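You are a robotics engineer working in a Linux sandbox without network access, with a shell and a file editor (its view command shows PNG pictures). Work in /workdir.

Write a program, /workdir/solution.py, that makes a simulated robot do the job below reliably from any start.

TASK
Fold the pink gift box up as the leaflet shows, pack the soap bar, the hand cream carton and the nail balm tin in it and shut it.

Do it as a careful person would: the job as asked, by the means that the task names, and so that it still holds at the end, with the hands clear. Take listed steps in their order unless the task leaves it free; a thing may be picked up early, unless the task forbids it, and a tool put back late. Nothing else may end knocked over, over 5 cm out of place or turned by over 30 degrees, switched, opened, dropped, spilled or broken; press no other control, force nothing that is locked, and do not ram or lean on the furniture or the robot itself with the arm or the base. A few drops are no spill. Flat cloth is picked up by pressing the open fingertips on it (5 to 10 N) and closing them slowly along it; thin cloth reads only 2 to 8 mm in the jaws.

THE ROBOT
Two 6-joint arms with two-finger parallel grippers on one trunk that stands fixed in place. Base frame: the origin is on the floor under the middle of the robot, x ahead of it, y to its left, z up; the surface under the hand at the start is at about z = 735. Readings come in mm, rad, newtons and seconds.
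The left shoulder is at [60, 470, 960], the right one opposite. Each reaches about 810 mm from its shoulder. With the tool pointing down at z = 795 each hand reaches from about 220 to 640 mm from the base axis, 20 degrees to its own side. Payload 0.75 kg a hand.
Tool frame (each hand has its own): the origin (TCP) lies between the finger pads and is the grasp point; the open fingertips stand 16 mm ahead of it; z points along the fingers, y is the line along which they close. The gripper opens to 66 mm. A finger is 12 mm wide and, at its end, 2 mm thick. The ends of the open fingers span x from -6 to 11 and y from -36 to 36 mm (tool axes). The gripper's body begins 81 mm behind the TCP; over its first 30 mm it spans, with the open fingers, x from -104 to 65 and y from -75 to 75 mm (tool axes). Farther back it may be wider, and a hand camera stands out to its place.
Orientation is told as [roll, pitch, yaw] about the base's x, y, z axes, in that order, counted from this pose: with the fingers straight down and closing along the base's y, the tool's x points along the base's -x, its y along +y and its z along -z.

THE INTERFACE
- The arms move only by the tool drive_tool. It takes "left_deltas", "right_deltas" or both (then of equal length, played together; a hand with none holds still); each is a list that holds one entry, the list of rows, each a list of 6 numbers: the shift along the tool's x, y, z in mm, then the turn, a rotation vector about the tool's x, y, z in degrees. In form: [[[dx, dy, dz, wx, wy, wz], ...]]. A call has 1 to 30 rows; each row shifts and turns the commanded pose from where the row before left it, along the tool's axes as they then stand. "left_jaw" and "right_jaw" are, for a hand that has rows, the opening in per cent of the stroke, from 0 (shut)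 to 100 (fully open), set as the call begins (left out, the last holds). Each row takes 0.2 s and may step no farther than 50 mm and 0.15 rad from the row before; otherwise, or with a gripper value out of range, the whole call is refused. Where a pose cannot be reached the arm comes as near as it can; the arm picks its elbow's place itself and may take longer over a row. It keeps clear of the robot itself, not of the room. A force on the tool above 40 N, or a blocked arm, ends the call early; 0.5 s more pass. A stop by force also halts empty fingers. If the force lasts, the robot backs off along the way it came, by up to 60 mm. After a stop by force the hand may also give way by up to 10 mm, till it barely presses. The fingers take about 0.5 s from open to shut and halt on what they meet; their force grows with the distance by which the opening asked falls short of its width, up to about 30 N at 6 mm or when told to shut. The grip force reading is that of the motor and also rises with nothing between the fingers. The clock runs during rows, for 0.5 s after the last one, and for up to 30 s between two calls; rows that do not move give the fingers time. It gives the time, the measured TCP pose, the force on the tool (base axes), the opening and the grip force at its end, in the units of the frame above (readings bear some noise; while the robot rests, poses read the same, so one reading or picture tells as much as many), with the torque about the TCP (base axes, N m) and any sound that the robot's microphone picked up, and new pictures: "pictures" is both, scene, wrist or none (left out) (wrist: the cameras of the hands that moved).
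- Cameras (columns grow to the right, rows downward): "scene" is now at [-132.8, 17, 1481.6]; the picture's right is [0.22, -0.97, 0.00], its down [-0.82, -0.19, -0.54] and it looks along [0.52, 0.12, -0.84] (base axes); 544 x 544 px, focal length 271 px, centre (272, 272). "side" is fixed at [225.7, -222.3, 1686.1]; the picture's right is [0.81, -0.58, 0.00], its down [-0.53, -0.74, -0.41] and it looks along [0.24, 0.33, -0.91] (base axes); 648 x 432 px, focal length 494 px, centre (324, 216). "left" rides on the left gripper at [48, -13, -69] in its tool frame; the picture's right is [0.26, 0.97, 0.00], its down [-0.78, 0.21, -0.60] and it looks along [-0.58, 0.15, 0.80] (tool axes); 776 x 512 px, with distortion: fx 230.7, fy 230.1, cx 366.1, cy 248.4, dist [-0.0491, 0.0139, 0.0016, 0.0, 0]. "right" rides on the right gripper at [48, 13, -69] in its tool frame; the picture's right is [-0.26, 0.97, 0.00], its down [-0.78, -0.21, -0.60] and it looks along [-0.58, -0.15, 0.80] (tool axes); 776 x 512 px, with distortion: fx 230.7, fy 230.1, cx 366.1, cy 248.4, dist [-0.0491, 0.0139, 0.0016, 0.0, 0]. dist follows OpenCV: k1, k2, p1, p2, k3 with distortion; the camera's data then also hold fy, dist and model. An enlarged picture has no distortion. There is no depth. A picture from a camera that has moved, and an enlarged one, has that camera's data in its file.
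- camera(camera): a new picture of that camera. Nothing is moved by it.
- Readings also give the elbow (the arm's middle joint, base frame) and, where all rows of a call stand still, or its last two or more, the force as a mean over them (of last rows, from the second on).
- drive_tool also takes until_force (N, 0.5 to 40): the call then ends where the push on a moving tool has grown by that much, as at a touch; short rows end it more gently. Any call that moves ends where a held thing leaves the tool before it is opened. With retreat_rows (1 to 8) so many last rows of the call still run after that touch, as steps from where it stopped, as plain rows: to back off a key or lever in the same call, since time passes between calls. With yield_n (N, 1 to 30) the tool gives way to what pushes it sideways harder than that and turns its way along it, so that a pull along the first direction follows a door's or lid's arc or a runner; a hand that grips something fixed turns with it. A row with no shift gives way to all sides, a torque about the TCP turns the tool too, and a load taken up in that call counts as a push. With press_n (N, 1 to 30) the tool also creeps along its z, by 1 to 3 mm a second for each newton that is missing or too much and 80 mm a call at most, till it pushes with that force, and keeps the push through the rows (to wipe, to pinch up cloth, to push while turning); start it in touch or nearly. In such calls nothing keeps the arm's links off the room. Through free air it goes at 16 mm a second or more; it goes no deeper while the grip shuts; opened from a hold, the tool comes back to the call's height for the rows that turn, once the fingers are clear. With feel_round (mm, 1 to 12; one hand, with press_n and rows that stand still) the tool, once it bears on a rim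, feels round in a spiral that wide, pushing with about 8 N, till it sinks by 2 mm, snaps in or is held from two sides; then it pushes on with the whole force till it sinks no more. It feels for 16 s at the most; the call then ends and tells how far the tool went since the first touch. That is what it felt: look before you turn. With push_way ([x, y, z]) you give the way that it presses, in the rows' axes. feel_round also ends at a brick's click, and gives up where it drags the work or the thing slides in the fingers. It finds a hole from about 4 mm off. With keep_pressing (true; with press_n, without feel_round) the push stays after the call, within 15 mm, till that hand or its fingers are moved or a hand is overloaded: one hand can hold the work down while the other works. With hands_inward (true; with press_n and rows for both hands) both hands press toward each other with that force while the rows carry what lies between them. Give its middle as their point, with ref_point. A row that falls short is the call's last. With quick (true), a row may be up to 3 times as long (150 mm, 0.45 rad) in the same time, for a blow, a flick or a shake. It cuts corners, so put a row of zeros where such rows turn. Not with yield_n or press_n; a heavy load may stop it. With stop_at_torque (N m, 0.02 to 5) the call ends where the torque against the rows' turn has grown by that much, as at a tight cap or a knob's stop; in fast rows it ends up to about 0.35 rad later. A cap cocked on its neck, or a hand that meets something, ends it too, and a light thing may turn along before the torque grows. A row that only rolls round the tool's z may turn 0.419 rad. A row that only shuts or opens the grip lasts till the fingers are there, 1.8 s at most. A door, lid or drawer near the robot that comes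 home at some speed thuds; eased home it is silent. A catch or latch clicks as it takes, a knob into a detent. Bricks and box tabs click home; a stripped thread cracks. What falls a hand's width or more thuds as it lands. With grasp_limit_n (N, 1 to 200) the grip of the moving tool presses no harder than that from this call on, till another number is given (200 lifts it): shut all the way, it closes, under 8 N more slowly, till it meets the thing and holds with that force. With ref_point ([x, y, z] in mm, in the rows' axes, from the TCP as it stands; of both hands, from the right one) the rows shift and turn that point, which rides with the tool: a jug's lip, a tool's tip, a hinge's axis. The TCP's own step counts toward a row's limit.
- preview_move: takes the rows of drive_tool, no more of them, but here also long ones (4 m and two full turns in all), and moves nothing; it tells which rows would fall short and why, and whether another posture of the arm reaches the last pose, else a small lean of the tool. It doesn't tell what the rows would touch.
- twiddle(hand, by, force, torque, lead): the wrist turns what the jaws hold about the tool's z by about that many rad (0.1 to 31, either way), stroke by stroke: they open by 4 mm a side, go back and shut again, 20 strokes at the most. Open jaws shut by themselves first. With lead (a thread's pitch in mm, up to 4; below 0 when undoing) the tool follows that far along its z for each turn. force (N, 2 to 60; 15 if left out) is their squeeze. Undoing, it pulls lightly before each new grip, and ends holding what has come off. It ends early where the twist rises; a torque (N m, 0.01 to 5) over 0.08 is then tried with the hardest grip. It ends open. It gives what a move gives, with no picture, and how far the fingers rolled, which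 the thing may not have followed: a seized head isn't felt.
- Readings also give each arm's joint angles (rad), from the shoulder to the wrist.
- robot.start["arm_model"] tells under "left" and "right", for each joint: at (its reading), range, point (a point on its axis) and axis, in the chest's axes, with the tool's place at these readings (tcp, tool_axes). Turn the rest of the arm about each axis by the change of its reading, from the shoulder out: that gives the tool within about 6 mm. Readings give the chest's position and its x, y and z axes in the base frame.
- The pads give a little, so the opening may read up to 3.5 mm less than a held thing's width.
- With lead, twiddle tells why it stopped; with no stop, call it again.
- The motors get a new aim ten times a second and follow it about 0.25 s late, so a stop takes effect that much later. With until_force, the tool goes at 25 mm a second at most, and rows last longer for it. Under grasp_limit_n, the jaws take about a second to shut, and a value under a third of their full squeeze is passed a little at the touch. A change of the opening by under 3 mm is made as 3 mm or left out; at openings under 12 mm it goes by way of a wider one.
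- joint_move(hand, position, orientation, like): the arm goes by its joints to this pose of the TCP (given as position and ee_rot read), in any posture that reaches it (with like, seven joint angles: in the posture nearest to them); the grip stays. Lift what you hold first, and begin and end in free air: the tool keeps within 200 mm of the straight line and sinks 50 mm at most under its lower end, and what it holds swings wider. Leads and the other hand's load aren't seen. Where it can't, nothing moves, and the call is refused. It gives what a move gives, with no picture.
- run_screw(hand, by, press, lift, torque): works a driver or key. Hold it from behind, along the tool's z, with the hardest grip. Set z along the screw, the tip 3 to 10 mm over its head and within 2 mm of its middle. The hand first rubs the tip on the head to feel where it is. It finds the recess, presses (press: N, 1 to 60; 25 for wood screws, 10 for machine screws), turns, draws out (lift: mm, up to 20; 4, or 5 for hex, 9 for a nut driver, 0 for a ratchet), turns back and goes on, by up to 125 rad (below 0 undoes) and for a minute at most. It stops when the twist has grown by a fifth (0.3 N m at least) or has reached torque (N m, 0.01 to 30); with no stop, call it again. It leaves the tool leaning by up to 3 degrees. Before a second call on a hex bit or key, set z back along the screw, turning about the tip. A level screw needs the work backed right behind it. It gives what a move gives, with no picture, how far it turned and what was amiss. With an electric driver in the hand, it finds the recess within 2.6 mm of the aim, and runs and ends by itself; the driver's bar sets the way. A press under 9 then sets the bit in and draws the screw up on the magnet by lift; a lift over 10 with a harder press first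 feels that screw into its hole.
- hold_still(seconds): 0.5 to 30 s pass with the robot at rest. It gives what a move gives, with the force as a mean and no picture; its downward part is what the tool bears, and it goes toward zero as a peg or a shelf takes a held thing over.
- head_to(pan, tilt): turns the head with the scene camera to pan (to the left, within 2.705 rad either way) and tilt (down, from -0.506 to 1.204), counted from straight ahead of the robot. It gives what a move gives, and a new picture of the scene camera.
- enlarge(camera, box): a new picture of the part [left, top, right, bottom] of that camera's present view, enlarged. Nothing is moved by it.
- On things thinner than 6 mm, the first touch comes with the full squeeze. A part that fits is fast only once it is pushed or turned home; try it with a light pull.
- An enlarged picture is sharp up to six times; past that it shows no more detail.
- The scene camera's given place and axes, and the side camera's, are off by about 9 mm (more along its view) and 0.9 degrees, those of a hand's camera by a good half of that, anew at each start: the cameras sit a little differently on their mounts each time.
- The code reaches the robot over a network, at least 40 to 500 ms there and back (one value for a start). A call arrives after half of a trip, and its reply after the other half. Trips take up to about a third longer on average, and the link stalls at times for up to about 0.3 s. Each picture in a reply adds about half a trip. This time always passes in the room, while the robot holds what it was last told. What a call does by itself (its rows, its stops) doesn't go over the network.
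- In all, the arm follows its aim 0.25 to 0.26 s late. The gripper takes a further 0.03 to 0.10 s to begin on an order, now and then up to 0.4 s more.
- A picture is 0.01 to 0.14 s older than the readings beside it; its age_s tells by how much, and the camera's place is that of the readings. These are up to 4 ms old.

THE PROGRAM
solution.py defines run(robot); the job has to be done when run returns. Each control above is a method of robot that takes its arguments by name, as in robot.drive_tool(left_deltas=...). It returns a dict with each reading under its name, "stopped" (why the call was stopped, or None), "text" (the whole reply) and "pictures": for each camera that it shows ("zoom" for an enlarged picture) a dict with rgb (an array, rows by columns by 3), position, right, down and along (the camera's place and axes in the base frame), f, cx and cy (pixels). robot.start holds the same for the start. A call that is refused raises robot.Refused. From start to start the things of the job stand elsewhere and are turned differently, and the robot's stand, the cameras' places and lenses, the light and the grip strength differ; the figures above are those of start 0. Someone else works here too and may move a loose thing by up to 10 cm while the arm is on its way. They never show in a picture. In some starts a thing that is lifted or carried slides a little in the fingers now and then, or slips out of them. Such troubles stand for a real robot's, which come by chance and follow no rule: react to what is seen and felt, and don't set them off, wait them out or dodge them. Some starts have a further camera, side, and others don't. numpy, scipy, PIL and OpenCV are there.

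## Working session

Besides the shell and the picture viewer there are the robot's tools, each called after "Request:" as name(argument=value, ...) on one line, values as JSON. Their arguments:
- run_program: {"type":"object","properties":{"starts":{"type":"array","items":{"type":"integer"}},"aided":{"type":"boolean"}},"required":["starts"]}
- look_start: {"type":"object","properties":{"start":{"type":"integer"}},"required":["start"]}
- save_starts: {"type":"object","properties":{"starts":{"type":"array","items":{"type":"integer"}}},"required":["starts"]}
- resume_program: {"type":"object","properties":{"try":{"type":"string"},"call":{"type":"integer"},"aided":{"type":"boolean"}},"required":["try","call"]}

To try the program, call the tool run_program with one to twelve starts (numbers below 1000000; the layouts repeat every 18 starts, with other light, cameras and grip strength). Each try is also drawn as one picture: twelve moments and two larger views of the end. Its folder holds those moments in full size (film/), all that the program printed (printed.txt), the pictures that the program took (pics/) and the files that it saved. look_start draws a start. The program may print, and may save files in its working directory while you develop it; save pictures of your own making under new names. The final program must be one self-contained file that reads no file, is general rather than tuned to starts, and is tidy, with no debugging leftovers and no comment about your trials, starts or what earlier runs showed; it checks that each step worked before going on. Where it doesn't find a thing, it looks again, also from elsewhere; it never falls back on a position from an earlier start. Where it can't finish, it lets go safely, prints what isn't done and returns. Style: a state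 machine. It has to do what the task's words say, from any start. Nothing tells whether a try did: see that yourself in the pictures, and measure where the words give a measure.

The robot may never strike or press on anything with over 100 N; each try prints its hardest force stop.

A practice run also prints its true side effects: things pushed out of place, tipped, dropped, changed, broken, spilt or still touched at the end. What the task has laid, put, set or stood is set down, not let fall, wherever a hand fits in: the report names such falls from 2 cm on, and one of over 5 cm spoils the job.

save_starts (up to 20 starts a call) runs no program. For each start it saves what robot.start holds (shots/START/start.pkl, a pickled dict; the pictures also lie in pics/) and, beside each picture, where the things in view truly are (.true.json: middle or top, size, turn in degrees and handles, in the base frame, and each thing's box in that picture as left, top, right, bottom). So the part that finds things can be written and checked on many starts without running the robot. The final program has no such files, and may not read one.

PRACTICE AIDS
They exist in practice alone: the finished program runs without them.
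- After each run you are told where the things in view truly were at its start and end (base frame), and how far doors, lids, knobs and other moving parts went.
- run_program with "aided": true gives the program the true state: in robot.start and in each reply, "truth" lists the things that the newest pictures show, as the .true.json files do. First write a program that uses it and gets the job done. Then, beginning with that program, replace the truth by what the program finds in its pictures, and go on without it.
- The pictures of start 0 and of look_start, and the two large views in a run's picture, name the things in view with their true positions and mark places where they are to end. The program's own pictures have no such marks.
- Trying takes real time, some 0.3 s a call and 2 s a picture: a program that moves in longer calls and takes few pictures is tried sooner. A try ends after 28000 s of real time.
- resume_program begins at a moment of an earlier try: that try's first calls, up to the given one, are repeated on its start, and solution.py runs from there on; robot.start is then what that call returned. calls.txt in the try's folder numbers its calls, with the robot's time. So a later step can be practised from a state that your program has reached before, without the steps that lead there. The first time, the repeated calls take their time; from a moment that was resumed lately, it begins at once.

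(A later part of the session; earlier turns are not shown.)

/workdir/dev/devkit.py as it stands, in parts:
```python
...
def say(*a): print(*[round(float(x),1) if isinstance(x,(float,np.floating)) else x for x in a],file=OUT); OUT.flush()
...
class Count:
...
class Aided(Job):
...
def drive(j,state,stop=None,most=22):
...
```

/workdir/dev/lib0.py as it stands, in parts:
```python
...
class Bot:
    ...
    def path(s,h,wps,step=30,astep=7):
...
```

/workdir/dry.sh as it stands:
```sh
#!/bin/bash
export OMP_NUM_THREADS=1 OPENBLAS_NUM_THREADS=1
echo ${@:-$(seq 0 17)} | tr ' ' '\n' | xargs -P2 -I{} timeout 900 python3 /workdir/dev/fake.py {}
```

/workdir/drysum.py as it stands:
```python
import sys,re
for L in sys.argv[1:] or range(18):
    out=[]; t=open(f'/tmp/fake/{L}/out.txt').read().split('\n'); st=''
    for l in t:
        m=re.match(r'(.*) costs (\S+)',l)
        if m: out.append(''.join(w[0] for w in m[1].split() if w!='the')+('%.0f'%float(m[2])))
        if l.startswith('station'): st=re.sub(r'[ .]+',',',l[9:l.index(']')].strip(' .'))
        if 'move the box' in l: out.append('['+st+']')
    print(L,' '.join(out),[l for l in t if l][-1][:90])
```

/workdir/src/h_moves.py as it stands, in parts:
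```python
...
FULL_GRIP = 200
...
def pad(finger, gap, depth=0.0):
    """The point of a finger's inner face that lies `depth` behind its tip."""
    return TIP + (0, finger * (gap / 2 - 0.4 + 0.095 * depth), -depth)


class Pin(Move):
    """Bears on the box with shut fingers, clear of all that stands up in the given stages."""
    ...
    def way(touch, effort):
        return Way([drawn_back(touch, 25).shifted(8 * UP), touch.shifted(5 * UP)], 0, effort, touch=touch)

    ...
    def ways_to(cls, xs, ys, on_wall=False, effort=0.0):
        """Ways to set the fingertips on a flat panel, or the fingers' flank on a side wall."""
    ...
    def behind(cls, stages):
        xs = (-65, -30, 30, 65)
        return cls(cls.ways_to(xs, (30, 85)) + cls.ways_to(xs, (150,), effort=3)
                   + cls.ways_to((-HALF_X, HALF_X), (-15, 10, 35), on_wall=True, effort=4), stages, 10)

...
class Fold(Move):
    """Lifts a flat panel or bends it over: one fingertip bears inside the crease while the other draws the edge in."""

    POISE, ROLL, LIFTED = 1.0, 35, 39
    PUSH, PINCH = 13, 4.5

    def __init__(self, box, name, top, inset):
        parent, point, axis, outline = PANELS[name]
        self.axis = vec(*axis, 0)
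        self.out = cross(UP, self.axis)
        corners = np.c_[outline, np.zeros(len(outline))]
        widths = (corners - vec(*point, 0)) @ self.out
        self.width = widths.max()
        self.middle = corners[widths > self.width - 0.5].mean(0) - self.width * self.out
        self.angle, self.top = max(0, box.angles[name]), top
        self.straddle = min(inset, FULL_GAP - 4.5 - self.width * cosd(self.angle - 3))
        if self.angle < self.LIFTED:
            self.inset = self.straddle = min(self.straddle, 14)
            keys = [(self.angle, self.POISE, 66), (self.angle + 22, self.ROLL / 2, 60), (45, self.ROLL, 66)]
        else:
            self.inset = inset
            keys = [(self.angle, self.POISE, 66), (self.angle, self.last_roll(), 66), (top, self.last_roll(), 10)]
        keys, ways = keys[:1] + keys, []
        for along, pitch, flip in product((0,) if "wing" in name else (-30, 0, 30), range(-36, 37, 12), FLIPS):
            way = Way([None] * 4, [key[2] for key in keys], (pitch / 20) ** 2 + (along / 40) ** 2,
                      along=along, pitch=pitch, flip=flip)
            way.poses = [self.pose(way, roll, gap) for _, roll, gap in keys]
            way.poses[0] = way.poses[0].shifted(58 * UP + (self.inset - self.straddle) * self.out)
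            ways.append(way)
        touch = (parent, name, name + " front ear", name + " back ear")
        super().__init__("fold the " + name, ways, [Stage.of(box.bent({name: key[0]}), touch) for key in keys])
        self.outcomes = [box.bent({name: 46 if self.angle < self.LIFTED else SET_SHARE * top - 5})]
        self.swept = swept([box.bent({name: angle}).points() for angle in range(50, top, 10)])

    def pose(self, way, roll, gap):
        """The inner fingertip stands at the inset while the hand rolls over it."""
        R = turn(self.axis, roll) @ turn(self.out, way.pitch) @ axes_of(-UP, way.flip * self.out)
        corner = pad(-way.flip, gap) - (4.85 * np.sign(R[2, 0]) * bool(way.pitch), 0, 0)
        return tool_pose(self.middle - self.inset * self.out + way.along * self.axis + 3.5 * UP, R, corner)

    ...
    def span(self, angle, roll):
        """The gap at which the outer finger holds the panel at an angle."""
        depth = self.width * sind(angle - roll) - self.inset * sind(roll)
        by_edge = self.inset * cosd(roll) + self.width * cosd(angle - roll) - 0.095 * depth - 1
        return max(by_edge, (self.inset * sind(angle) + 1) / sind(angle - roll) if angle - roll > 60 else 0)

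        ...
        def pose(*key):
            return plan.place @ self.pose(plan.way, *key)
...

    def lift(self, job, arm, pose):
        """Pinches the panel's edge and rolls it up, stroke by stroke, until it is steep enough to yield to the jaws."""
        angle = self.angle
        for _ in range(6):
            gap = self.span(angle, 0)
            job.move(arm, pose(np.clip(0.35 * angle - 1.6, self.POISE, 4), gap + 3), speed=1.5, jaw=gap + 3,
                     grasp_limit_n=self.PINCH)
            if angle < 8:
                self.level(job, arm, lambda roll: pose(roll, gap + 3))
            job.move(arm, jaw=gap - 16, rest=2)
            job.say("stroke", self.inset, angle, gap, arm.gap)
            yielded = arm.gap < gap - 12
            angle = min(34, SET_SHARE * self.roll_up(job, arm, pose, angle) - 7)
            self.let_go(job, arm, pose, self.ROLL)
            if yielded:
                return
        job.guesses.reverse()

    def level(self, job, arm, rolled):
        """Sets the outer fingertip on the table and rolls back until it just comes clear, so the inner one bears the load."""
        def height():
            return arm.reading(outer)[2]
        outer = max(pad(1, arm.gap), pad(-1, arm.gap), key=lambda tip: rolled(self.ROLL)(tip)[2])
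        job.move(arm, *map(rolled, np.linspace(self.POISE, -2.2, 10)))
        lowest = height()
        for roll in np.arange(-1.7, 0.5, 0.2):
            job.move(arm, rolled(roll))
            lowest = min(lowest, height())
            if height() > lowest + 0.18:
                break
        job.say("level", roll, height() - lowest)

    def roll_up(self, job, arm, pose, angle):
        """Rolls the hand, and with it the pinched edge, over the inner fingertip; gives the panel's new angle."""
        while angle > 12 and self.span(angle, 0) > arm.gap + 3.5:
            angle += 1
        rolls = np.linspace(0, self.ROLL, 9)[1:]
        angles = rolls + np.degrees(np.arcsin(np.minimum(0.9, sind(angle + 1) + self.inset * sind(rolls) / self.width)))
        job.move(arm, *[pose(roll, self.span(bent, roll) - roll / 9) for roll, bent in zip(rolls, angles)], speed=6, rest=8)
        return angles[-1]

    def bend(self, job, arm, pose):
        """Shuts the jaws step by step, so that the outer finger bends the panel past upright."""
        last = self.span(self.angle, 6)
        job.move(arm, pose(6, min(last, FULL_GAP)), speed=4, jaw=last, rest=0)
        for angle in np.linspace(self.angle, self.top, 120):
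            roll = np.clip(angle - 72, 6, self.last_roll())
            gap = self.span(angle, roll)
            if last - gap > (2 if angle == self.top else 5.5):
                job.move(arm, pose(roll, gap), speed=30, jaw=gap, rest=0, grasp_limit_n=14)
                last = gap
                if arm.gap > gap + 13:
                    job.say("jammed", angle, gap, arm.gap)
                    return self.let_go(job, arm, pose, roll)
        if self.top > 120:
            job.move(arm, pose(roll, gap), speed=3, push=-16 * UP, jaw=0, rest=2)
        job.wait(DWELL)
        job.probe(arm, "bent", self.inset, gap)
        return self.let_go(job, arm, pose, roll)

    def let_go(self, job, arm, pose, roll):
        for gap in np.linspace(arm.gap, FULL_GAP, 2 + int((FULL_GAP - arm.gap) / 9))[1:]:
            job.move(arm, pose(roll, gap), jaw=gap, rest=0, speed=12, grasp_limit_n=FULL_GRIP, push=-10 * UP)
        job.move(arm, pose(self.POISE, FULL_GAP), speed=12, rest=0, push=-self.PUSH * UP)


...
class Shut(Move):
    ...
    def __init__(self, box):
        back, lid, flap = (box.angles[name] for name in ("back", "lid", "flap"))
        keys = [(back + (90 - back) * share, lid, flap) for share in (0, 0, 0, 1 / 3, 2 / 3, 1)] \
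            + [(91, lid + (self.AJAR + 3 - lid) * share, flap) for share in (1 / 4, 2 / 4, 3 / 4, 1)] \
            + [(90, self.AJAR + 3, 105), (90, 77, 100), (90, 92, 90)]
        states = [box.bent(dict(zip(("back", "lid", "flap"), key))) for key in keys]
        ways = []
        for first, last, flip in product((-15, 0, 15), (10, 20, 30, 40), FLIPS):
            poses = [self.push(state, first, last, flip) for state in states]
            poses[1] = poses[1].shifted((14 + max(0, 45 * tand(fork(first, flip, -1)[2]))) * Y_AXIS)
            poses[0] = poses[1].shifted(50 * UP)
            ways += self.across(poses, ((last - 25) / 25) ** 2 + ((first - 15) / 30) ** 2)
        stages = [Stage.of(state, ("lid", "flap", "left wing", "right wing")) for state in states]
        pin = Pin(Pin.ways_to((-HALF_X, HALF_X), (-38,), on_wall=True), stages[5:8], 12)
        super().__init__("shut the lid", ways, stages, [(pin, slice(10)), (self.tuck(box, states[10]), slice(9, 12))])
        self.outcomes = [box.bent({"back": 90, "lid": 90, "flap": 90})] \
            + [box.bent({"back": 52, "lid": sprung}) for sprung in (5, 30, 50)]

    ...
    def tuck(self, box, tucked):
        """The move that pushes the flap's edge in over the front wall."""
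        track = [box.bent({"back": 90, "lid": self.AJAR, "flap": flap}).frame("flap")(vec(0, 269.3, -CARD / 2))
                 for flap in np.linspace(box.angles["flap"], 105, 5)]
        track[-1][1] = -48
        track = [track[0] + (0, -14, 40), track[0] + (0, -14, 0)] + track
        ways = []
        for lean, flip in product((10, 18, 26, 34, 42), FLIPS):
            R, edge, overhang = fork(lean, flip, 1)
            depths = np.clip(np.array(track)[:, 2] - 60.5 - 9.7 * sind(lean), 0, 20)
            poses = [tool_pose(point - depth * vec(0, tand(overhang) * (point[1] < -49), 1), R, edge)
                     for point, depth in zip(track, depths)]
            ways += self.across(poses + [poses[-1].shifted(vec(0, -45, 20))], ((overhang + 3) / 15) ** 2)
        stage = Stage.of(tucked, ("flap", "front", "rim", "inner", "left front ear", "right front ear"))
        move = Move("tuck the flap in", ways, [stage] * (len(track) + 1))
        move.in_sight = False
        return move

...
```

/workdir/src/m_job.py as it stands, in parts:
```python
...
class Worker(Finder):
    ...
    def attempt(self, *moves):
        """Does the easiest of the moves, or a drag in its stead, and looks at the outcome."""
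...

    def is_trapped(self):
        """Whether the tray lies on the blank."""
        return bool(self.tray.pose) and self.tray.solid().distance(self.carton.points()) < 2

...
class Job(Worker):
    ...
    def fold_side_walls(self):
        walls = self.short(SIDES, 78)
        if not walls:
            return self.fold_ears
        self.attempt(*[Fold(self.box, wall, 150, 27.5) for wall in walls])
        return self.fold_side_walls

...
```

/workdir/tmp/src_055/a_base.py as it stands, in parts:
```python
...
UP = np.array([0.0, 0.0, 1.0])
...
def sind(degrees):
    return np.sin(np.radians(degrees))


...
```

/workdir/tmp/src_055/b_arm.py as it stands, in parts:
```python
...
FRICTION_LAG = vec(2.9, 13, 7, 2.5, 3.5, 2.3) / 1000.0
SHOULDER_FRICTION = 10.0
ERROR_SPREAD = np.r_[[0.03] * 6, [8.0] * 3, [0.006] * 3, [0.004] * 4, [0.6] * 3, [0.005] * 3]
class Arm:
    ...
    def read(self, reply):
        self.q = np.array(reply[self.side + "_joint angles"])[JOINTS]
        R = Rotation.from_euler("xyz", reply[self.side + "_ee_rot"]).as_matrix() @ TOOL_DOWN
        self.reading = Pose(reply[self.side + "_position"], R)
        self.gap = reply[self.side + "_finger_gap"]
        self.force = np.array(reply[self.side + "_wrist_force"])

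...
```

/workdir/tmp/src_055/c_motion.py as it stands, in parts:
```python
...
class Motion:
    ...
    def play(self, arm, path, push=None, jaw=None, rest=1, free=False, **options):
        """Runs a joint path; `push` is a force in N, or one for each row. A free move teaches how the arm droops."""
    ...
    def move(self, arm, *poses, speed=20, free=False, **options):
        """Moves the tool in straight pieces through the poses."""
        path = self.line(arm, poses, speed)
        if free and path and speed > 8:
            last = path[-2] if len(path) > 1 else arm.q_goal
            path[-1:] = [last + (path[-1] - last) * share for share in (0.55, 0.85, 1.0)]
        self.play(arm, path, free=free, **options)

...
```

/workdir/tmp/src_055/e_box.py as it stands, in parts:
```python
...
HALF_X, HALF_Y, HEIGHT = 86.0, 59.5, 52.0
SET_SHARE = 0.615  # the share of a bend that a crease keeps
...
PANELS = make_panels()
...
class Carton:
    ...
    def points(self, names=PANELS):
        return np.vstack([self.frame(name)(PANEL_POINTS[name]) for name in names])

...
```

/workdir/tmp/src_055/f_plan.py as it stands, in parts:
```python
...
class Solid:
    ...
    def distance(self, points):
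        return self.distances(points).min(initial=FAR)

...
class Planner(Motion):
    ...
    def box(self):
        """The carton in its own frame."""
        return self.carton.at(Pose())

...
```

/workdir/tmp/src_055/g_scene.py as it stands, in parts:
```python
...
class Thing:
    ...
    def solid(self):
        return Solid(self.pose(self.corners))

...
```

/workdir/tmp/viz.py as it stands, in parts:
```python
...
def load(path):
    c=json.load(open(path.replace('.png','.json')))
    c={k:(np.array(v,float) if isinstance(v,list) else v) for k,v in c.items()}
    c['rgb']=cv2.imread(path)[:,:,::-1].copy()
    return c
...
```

```bash
cd /workdir && grep -n "def points" -A4 src/e_box.py; python3 - <<'E'
import sys,re; sys.path.insert(0,'dev'); from sub import sub
f='src/h_moves.py'; s=open(f).read()
a=s.index('    def lift(self'); b=s.index('    def bend(self')
s=s[:a]+'''    def lift(self, job, arm, pose):
        """Pinches the panel's edge and rolls it up, stroke by stroke, until it is steep enough to yield to the jaws."""
        angle = self.angle
        for _ in range(6):
            gap = self.span(angle, 0)
            job.move(arm, pose(np.clip(0.35 * angle - 1.6, self.POISE, 4), gap + 3), speed=1.5, jaw=gap + 3,
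                     grasp_limit_n=self.pinch)
            if angle < 8:
                self.level(job, arm, lambda roll: pose(roll, gap + 3))
            job.move(arm, jaw=gap - 16, rest=2, push=-(self.pinch + 9) * UP)
            job.say("stroke", self.inset, angle, gap, arm.gap)
            yielded = arm.gap < gap - 12
            angle = min(34, SET_SHARE * self.roll_up(job, arm, pose, angle) - 7)
            job.move(arm, pose(self.SLACK, arm.gap), speed=12, rest=0, push=-self.PUSH * UP)
            self.let_go(job, arm, pose, self.SLACK, 10)
            if yielded:
                return
        job.guesses.reverse()

    def level(self, job, arm, rolled):
        """Feels for the table with the outer fingertip and brings it just down to it, so the inner one bears the load."""
        outer = max(pad(1, arm.gap), pad(-1, arm.gap), key=lambda tip: rolled(self.ROLL)(tip)[2])
        job.move(arm, *map(rolled, np.linspace(self.POISE, -2.2, 10)), push=-(self.pinch + 9) * UP)
        table = arm.reading(outer)[2]
        job.move(arm, *map(rolled, np.linspace(-2.2, 0.5, 6)))
        roll = 0.5
        while roll > -2.4 and (height := arm.reading(outer)[2] - table) > 0.12:
            roll -= max(0.15, 0.5 * height)
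            job.move(arm, rolled(roll))
        job.say("level", roll, arm.reading(outer)[2] - table)

    def roll_up(self, job, arm, pose, angle):
        """Rolls the hand, and with it the pinched edge, over the inner fingertip; gives the panel's new angle."""
        while angle > 12 and self.span(angle, 0) > arm.gap + 3.5:
            angle += 1
        rolls = np.linspace(0, self.ROLL, 9)[1:]
        angles = rolls + np.degrees(np.arcsin(np.minimum(0.9, sind(angle + 1) + self.inset * sind(rolls) / self.width)))
        job.move(arm, *[pose(roll, self.span(bent, roll) - roll / 9) for roll, bent in zip(rolls, angles)], speed=6, rest=8)
        return angles[-1]

'''+s[b:]
s=s.replace("POISE, ROLL, LIFTED = 1.0, 35, 39\n    PUSH, PINCH = 13, 4.5","POISE, SLACK, ROLL = 1.0, 14, 35  # the hand's roll at rest, once a lifted panel has sprung back, and at most\n    LIFTED, PUSH = 39, 13")
s=s.replace("        self.angle, self.top = max(0, box.angles[name]), top\n","        self.angle, self.top = max(0, box.angles[name]), top\n        self.pinch = 4 + np.ptp(corners @ self.axis) / 35\n")
s=s.replace("return self.let_go(job, arm, pose, roll)","return self.let_go(job, arm, pose, roll, 6)").replace("def let_go(self, job, arm, pose, roll):","def let_go(self, job, arm, pose, roll, push):").replace("grasp_limit_n=FULL_GRIP, push=-10 * UP)","grasp_limit_n=FULL_GRIP, push=-push * UP)")
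s=s.replace("- 60.5 - 9.7 * sind(lean)","- 65 - 9.7 * sind(lean)")
s=s.replace('''        pin = Pin(Pin.ways_to((-HALF_X, HALF_X), (-38,), on_wall=True), stages[5:8], 12)
''','''        below_wing = [way for way in Pin.ways_to((-HALF_X, HALF_X), (-42,), on_wall=True) if abs(way.touch.R[0, 2]) > 0.7]
        pin = Pin(below_wing, stages[5:8], 12)
''')
open(f,'w').write(s)
sub('src/b_arm.py','SHOULDER_FRICTION = 10.0','SHOULDER_FRICTION = 13.0')
E
sed -n '/def team/,/^    def [a-z]*(self/p' src/f_plan.py | head -40
```

```text
103:    def points(self, names=PANELS):
104-        return np.vstack([self.frame(name)(PANEL_POINTS[name]) for name in names])
105-
106-    def unhidden(self, points, eye):
107-        """Which points no panel hides from an eye."""
    def team(self, move, place, limit=40.0):
        """The cheapest plans for a move and its helpers with the box at a place: cost and plans."""
        squeeze = (max(0, 8 - self.free(place(move.swept))) / 2.5) ** 2
        best = []
        for arm in (self.arms[side] for side in move.sides):
            helps = None
            works = (work for work in self.rank(move, place, arm)
                     if squeeze + work.cost < limit and squeeze + work.cost + self.tightness(work) < limit)
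            for work in islice(works, 16):
                helps = helps or [self.rank(helper, place, self.other(arm)) for helper, _ in move.helpers]
                cost, plans = squeeze + work.cost + work.tightness, [work]
                for ranked, (_, stages) in zip(helps, move.helpers):
                    extra, plan = self.best(ranked, work.bulk[stages], (limit - cost) / 0.6)
                    cost, plans = cost + 0.6 * extra, plans + [plan]
                if cost < limit:
                    limit, best = cost, plans
        return limit if best else np.inf, best

    def route(self, arm, q, gap=None, load=()):
```

```bash
cd /workdir && python3 - <<'E'
import sys,re; sys.path.insert(0,'dev'); from sub import sub
f='src/h_moves.py'
sub(f,'''        return cls(cls.ways_to(xs, (30, 85)) + cls.ways_to(xs, (150,), effort=3)
                   + cls.ways_to((-HALF_X, HALF_X), (-15, 10, 35), on_wall=True, effort=4), stages, 10)''','''        return cls(cls.ways_to(xs, (30, 85)) + cls.ways_to(xs, (150,), effort=3), stages, 13)''')
f='src/m_job.py'
sub(f,'''    def is_trapped(self):
        """Whether the tray lies on the blank."""
        return bool(self.tray.pose) and self.tray.solid().distance(self.carton.points()) < 2''','''    def is_trapped(self, panels=PANELS):
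        """Whether the tray lies on the blank."""
        return bool(self.tray.pose) and self.tray.solid().distance(self.carton.points(panels)) < 2''')
sub(f,'''        self.attempt(*[Fold(self.box, wall, 150, 27.5) for wall in walls])''','''        free = [wall for wall in walls if not self.is_trapped([wall, wall + " front ear", wall + " back ear"])]
        self.attempt(*[Fold(self.box, wall, 150, 27.5) for wall in free or walls])''')
E
time ./dry.sh; python3 drysum.py | awk '{n=gsub(/\[/,"["); printf "%s:%d drags %s | ",$1,n,($0~/DONE/?"ok":$0)}'
cat > dev/e6.py <<'E'
def run(robot):
    j=Aided(Count(robot)); play=j.play; top=[0]
    def p(arm,*a,**o):
        play(arm,*a,**o); top[0]=max(top[0],np.linalg.norm(arm.force))
    j.play=p
    try: drive(j,j.survey,'fold_ears')
    except Exception: say(traceback.format_exc()[-300:])
    say('top force',top[0])
E
./mk.sh dev/e6.py
```

```text
0:6 drags ok | 1:6 drags ok | 2:6 drags ok | 3:3 drags ok | 4:8 drags ok | 5:3 drags ok | 6:6 drags ok | 7:6 drags ok | 8:7 drags ok | 9:7 drags ok | 10:3 drags ok | 11:7 drags ok | 12:9 drags ok | 13:8 drags ok | 14:7 drags ok | 15:7 drags ok | 16:7 drags ok | 17:5 drags ok | 
real	4m14.738s
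user	7m59.421s
sys	0m4.592s
```

```bash
cd /workdir && ls && wc -l src/* && ls runs | tail -15 && cat dev/e6.py && cat mk.sh
```

```text
__pycache__
dev
dry.sh
drysum.py
final.py
lg.sh
mk.sh
old
ov.sh
pics
runs
sheet.py
shots
solution.py
src
start0
tmp
   161 src/a_base.py
   142 src/b_arm.py
   102 src/c_motion.py
    53 src/d_finger.py
   143 src/e_box.py
   282 src/f_plan.py
   207 src/g_scene.py
   493 src/h_moves.py
   105 src/i_pack.py
   180 src/j_track.py
   142 src/k_watch.py
    84 src/l_find.py
   257 src/m_job.py
  2351 total
057_start34
058_start34
059_start34
060_start36
060_start37
060_start39
060_start40
060_start43
060_start44
060_start46
060_start49
060_start51
060_start52
060_start56
060_start60
def run(robot):
    j=Aided(Count(robot)); play=j.play; top=[0]
    def p(arm,*a,**o):
        play(arm,*a,**o); top[0]=max(top[0],np.linalg.norm(arm.force))
    j.play=p
    try: drive(j,j.survey,'fold_ears')
    except Exception: say(traceback.format_exc()[-300:])
    say('top force',top[0])
#!/bin/bash
# mk.sh experiment.py [checkpoint.pkl]
cat src/[a-z]_*.py dev/devkit.py $1 > solution.py
if [ -n "$2" ]; then python3 -c "
import base64,sys,re
f='$2'; n=re.search(r'_(\d+)\.pkl',f).group(1)
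print('CK=',base64.b64encode(open(f,'rb').read())); print('CKN=',n); print(f,'call',n,file=sys.stderr)" >> solution.py; fi
python3 -m py_compile solution.py
```

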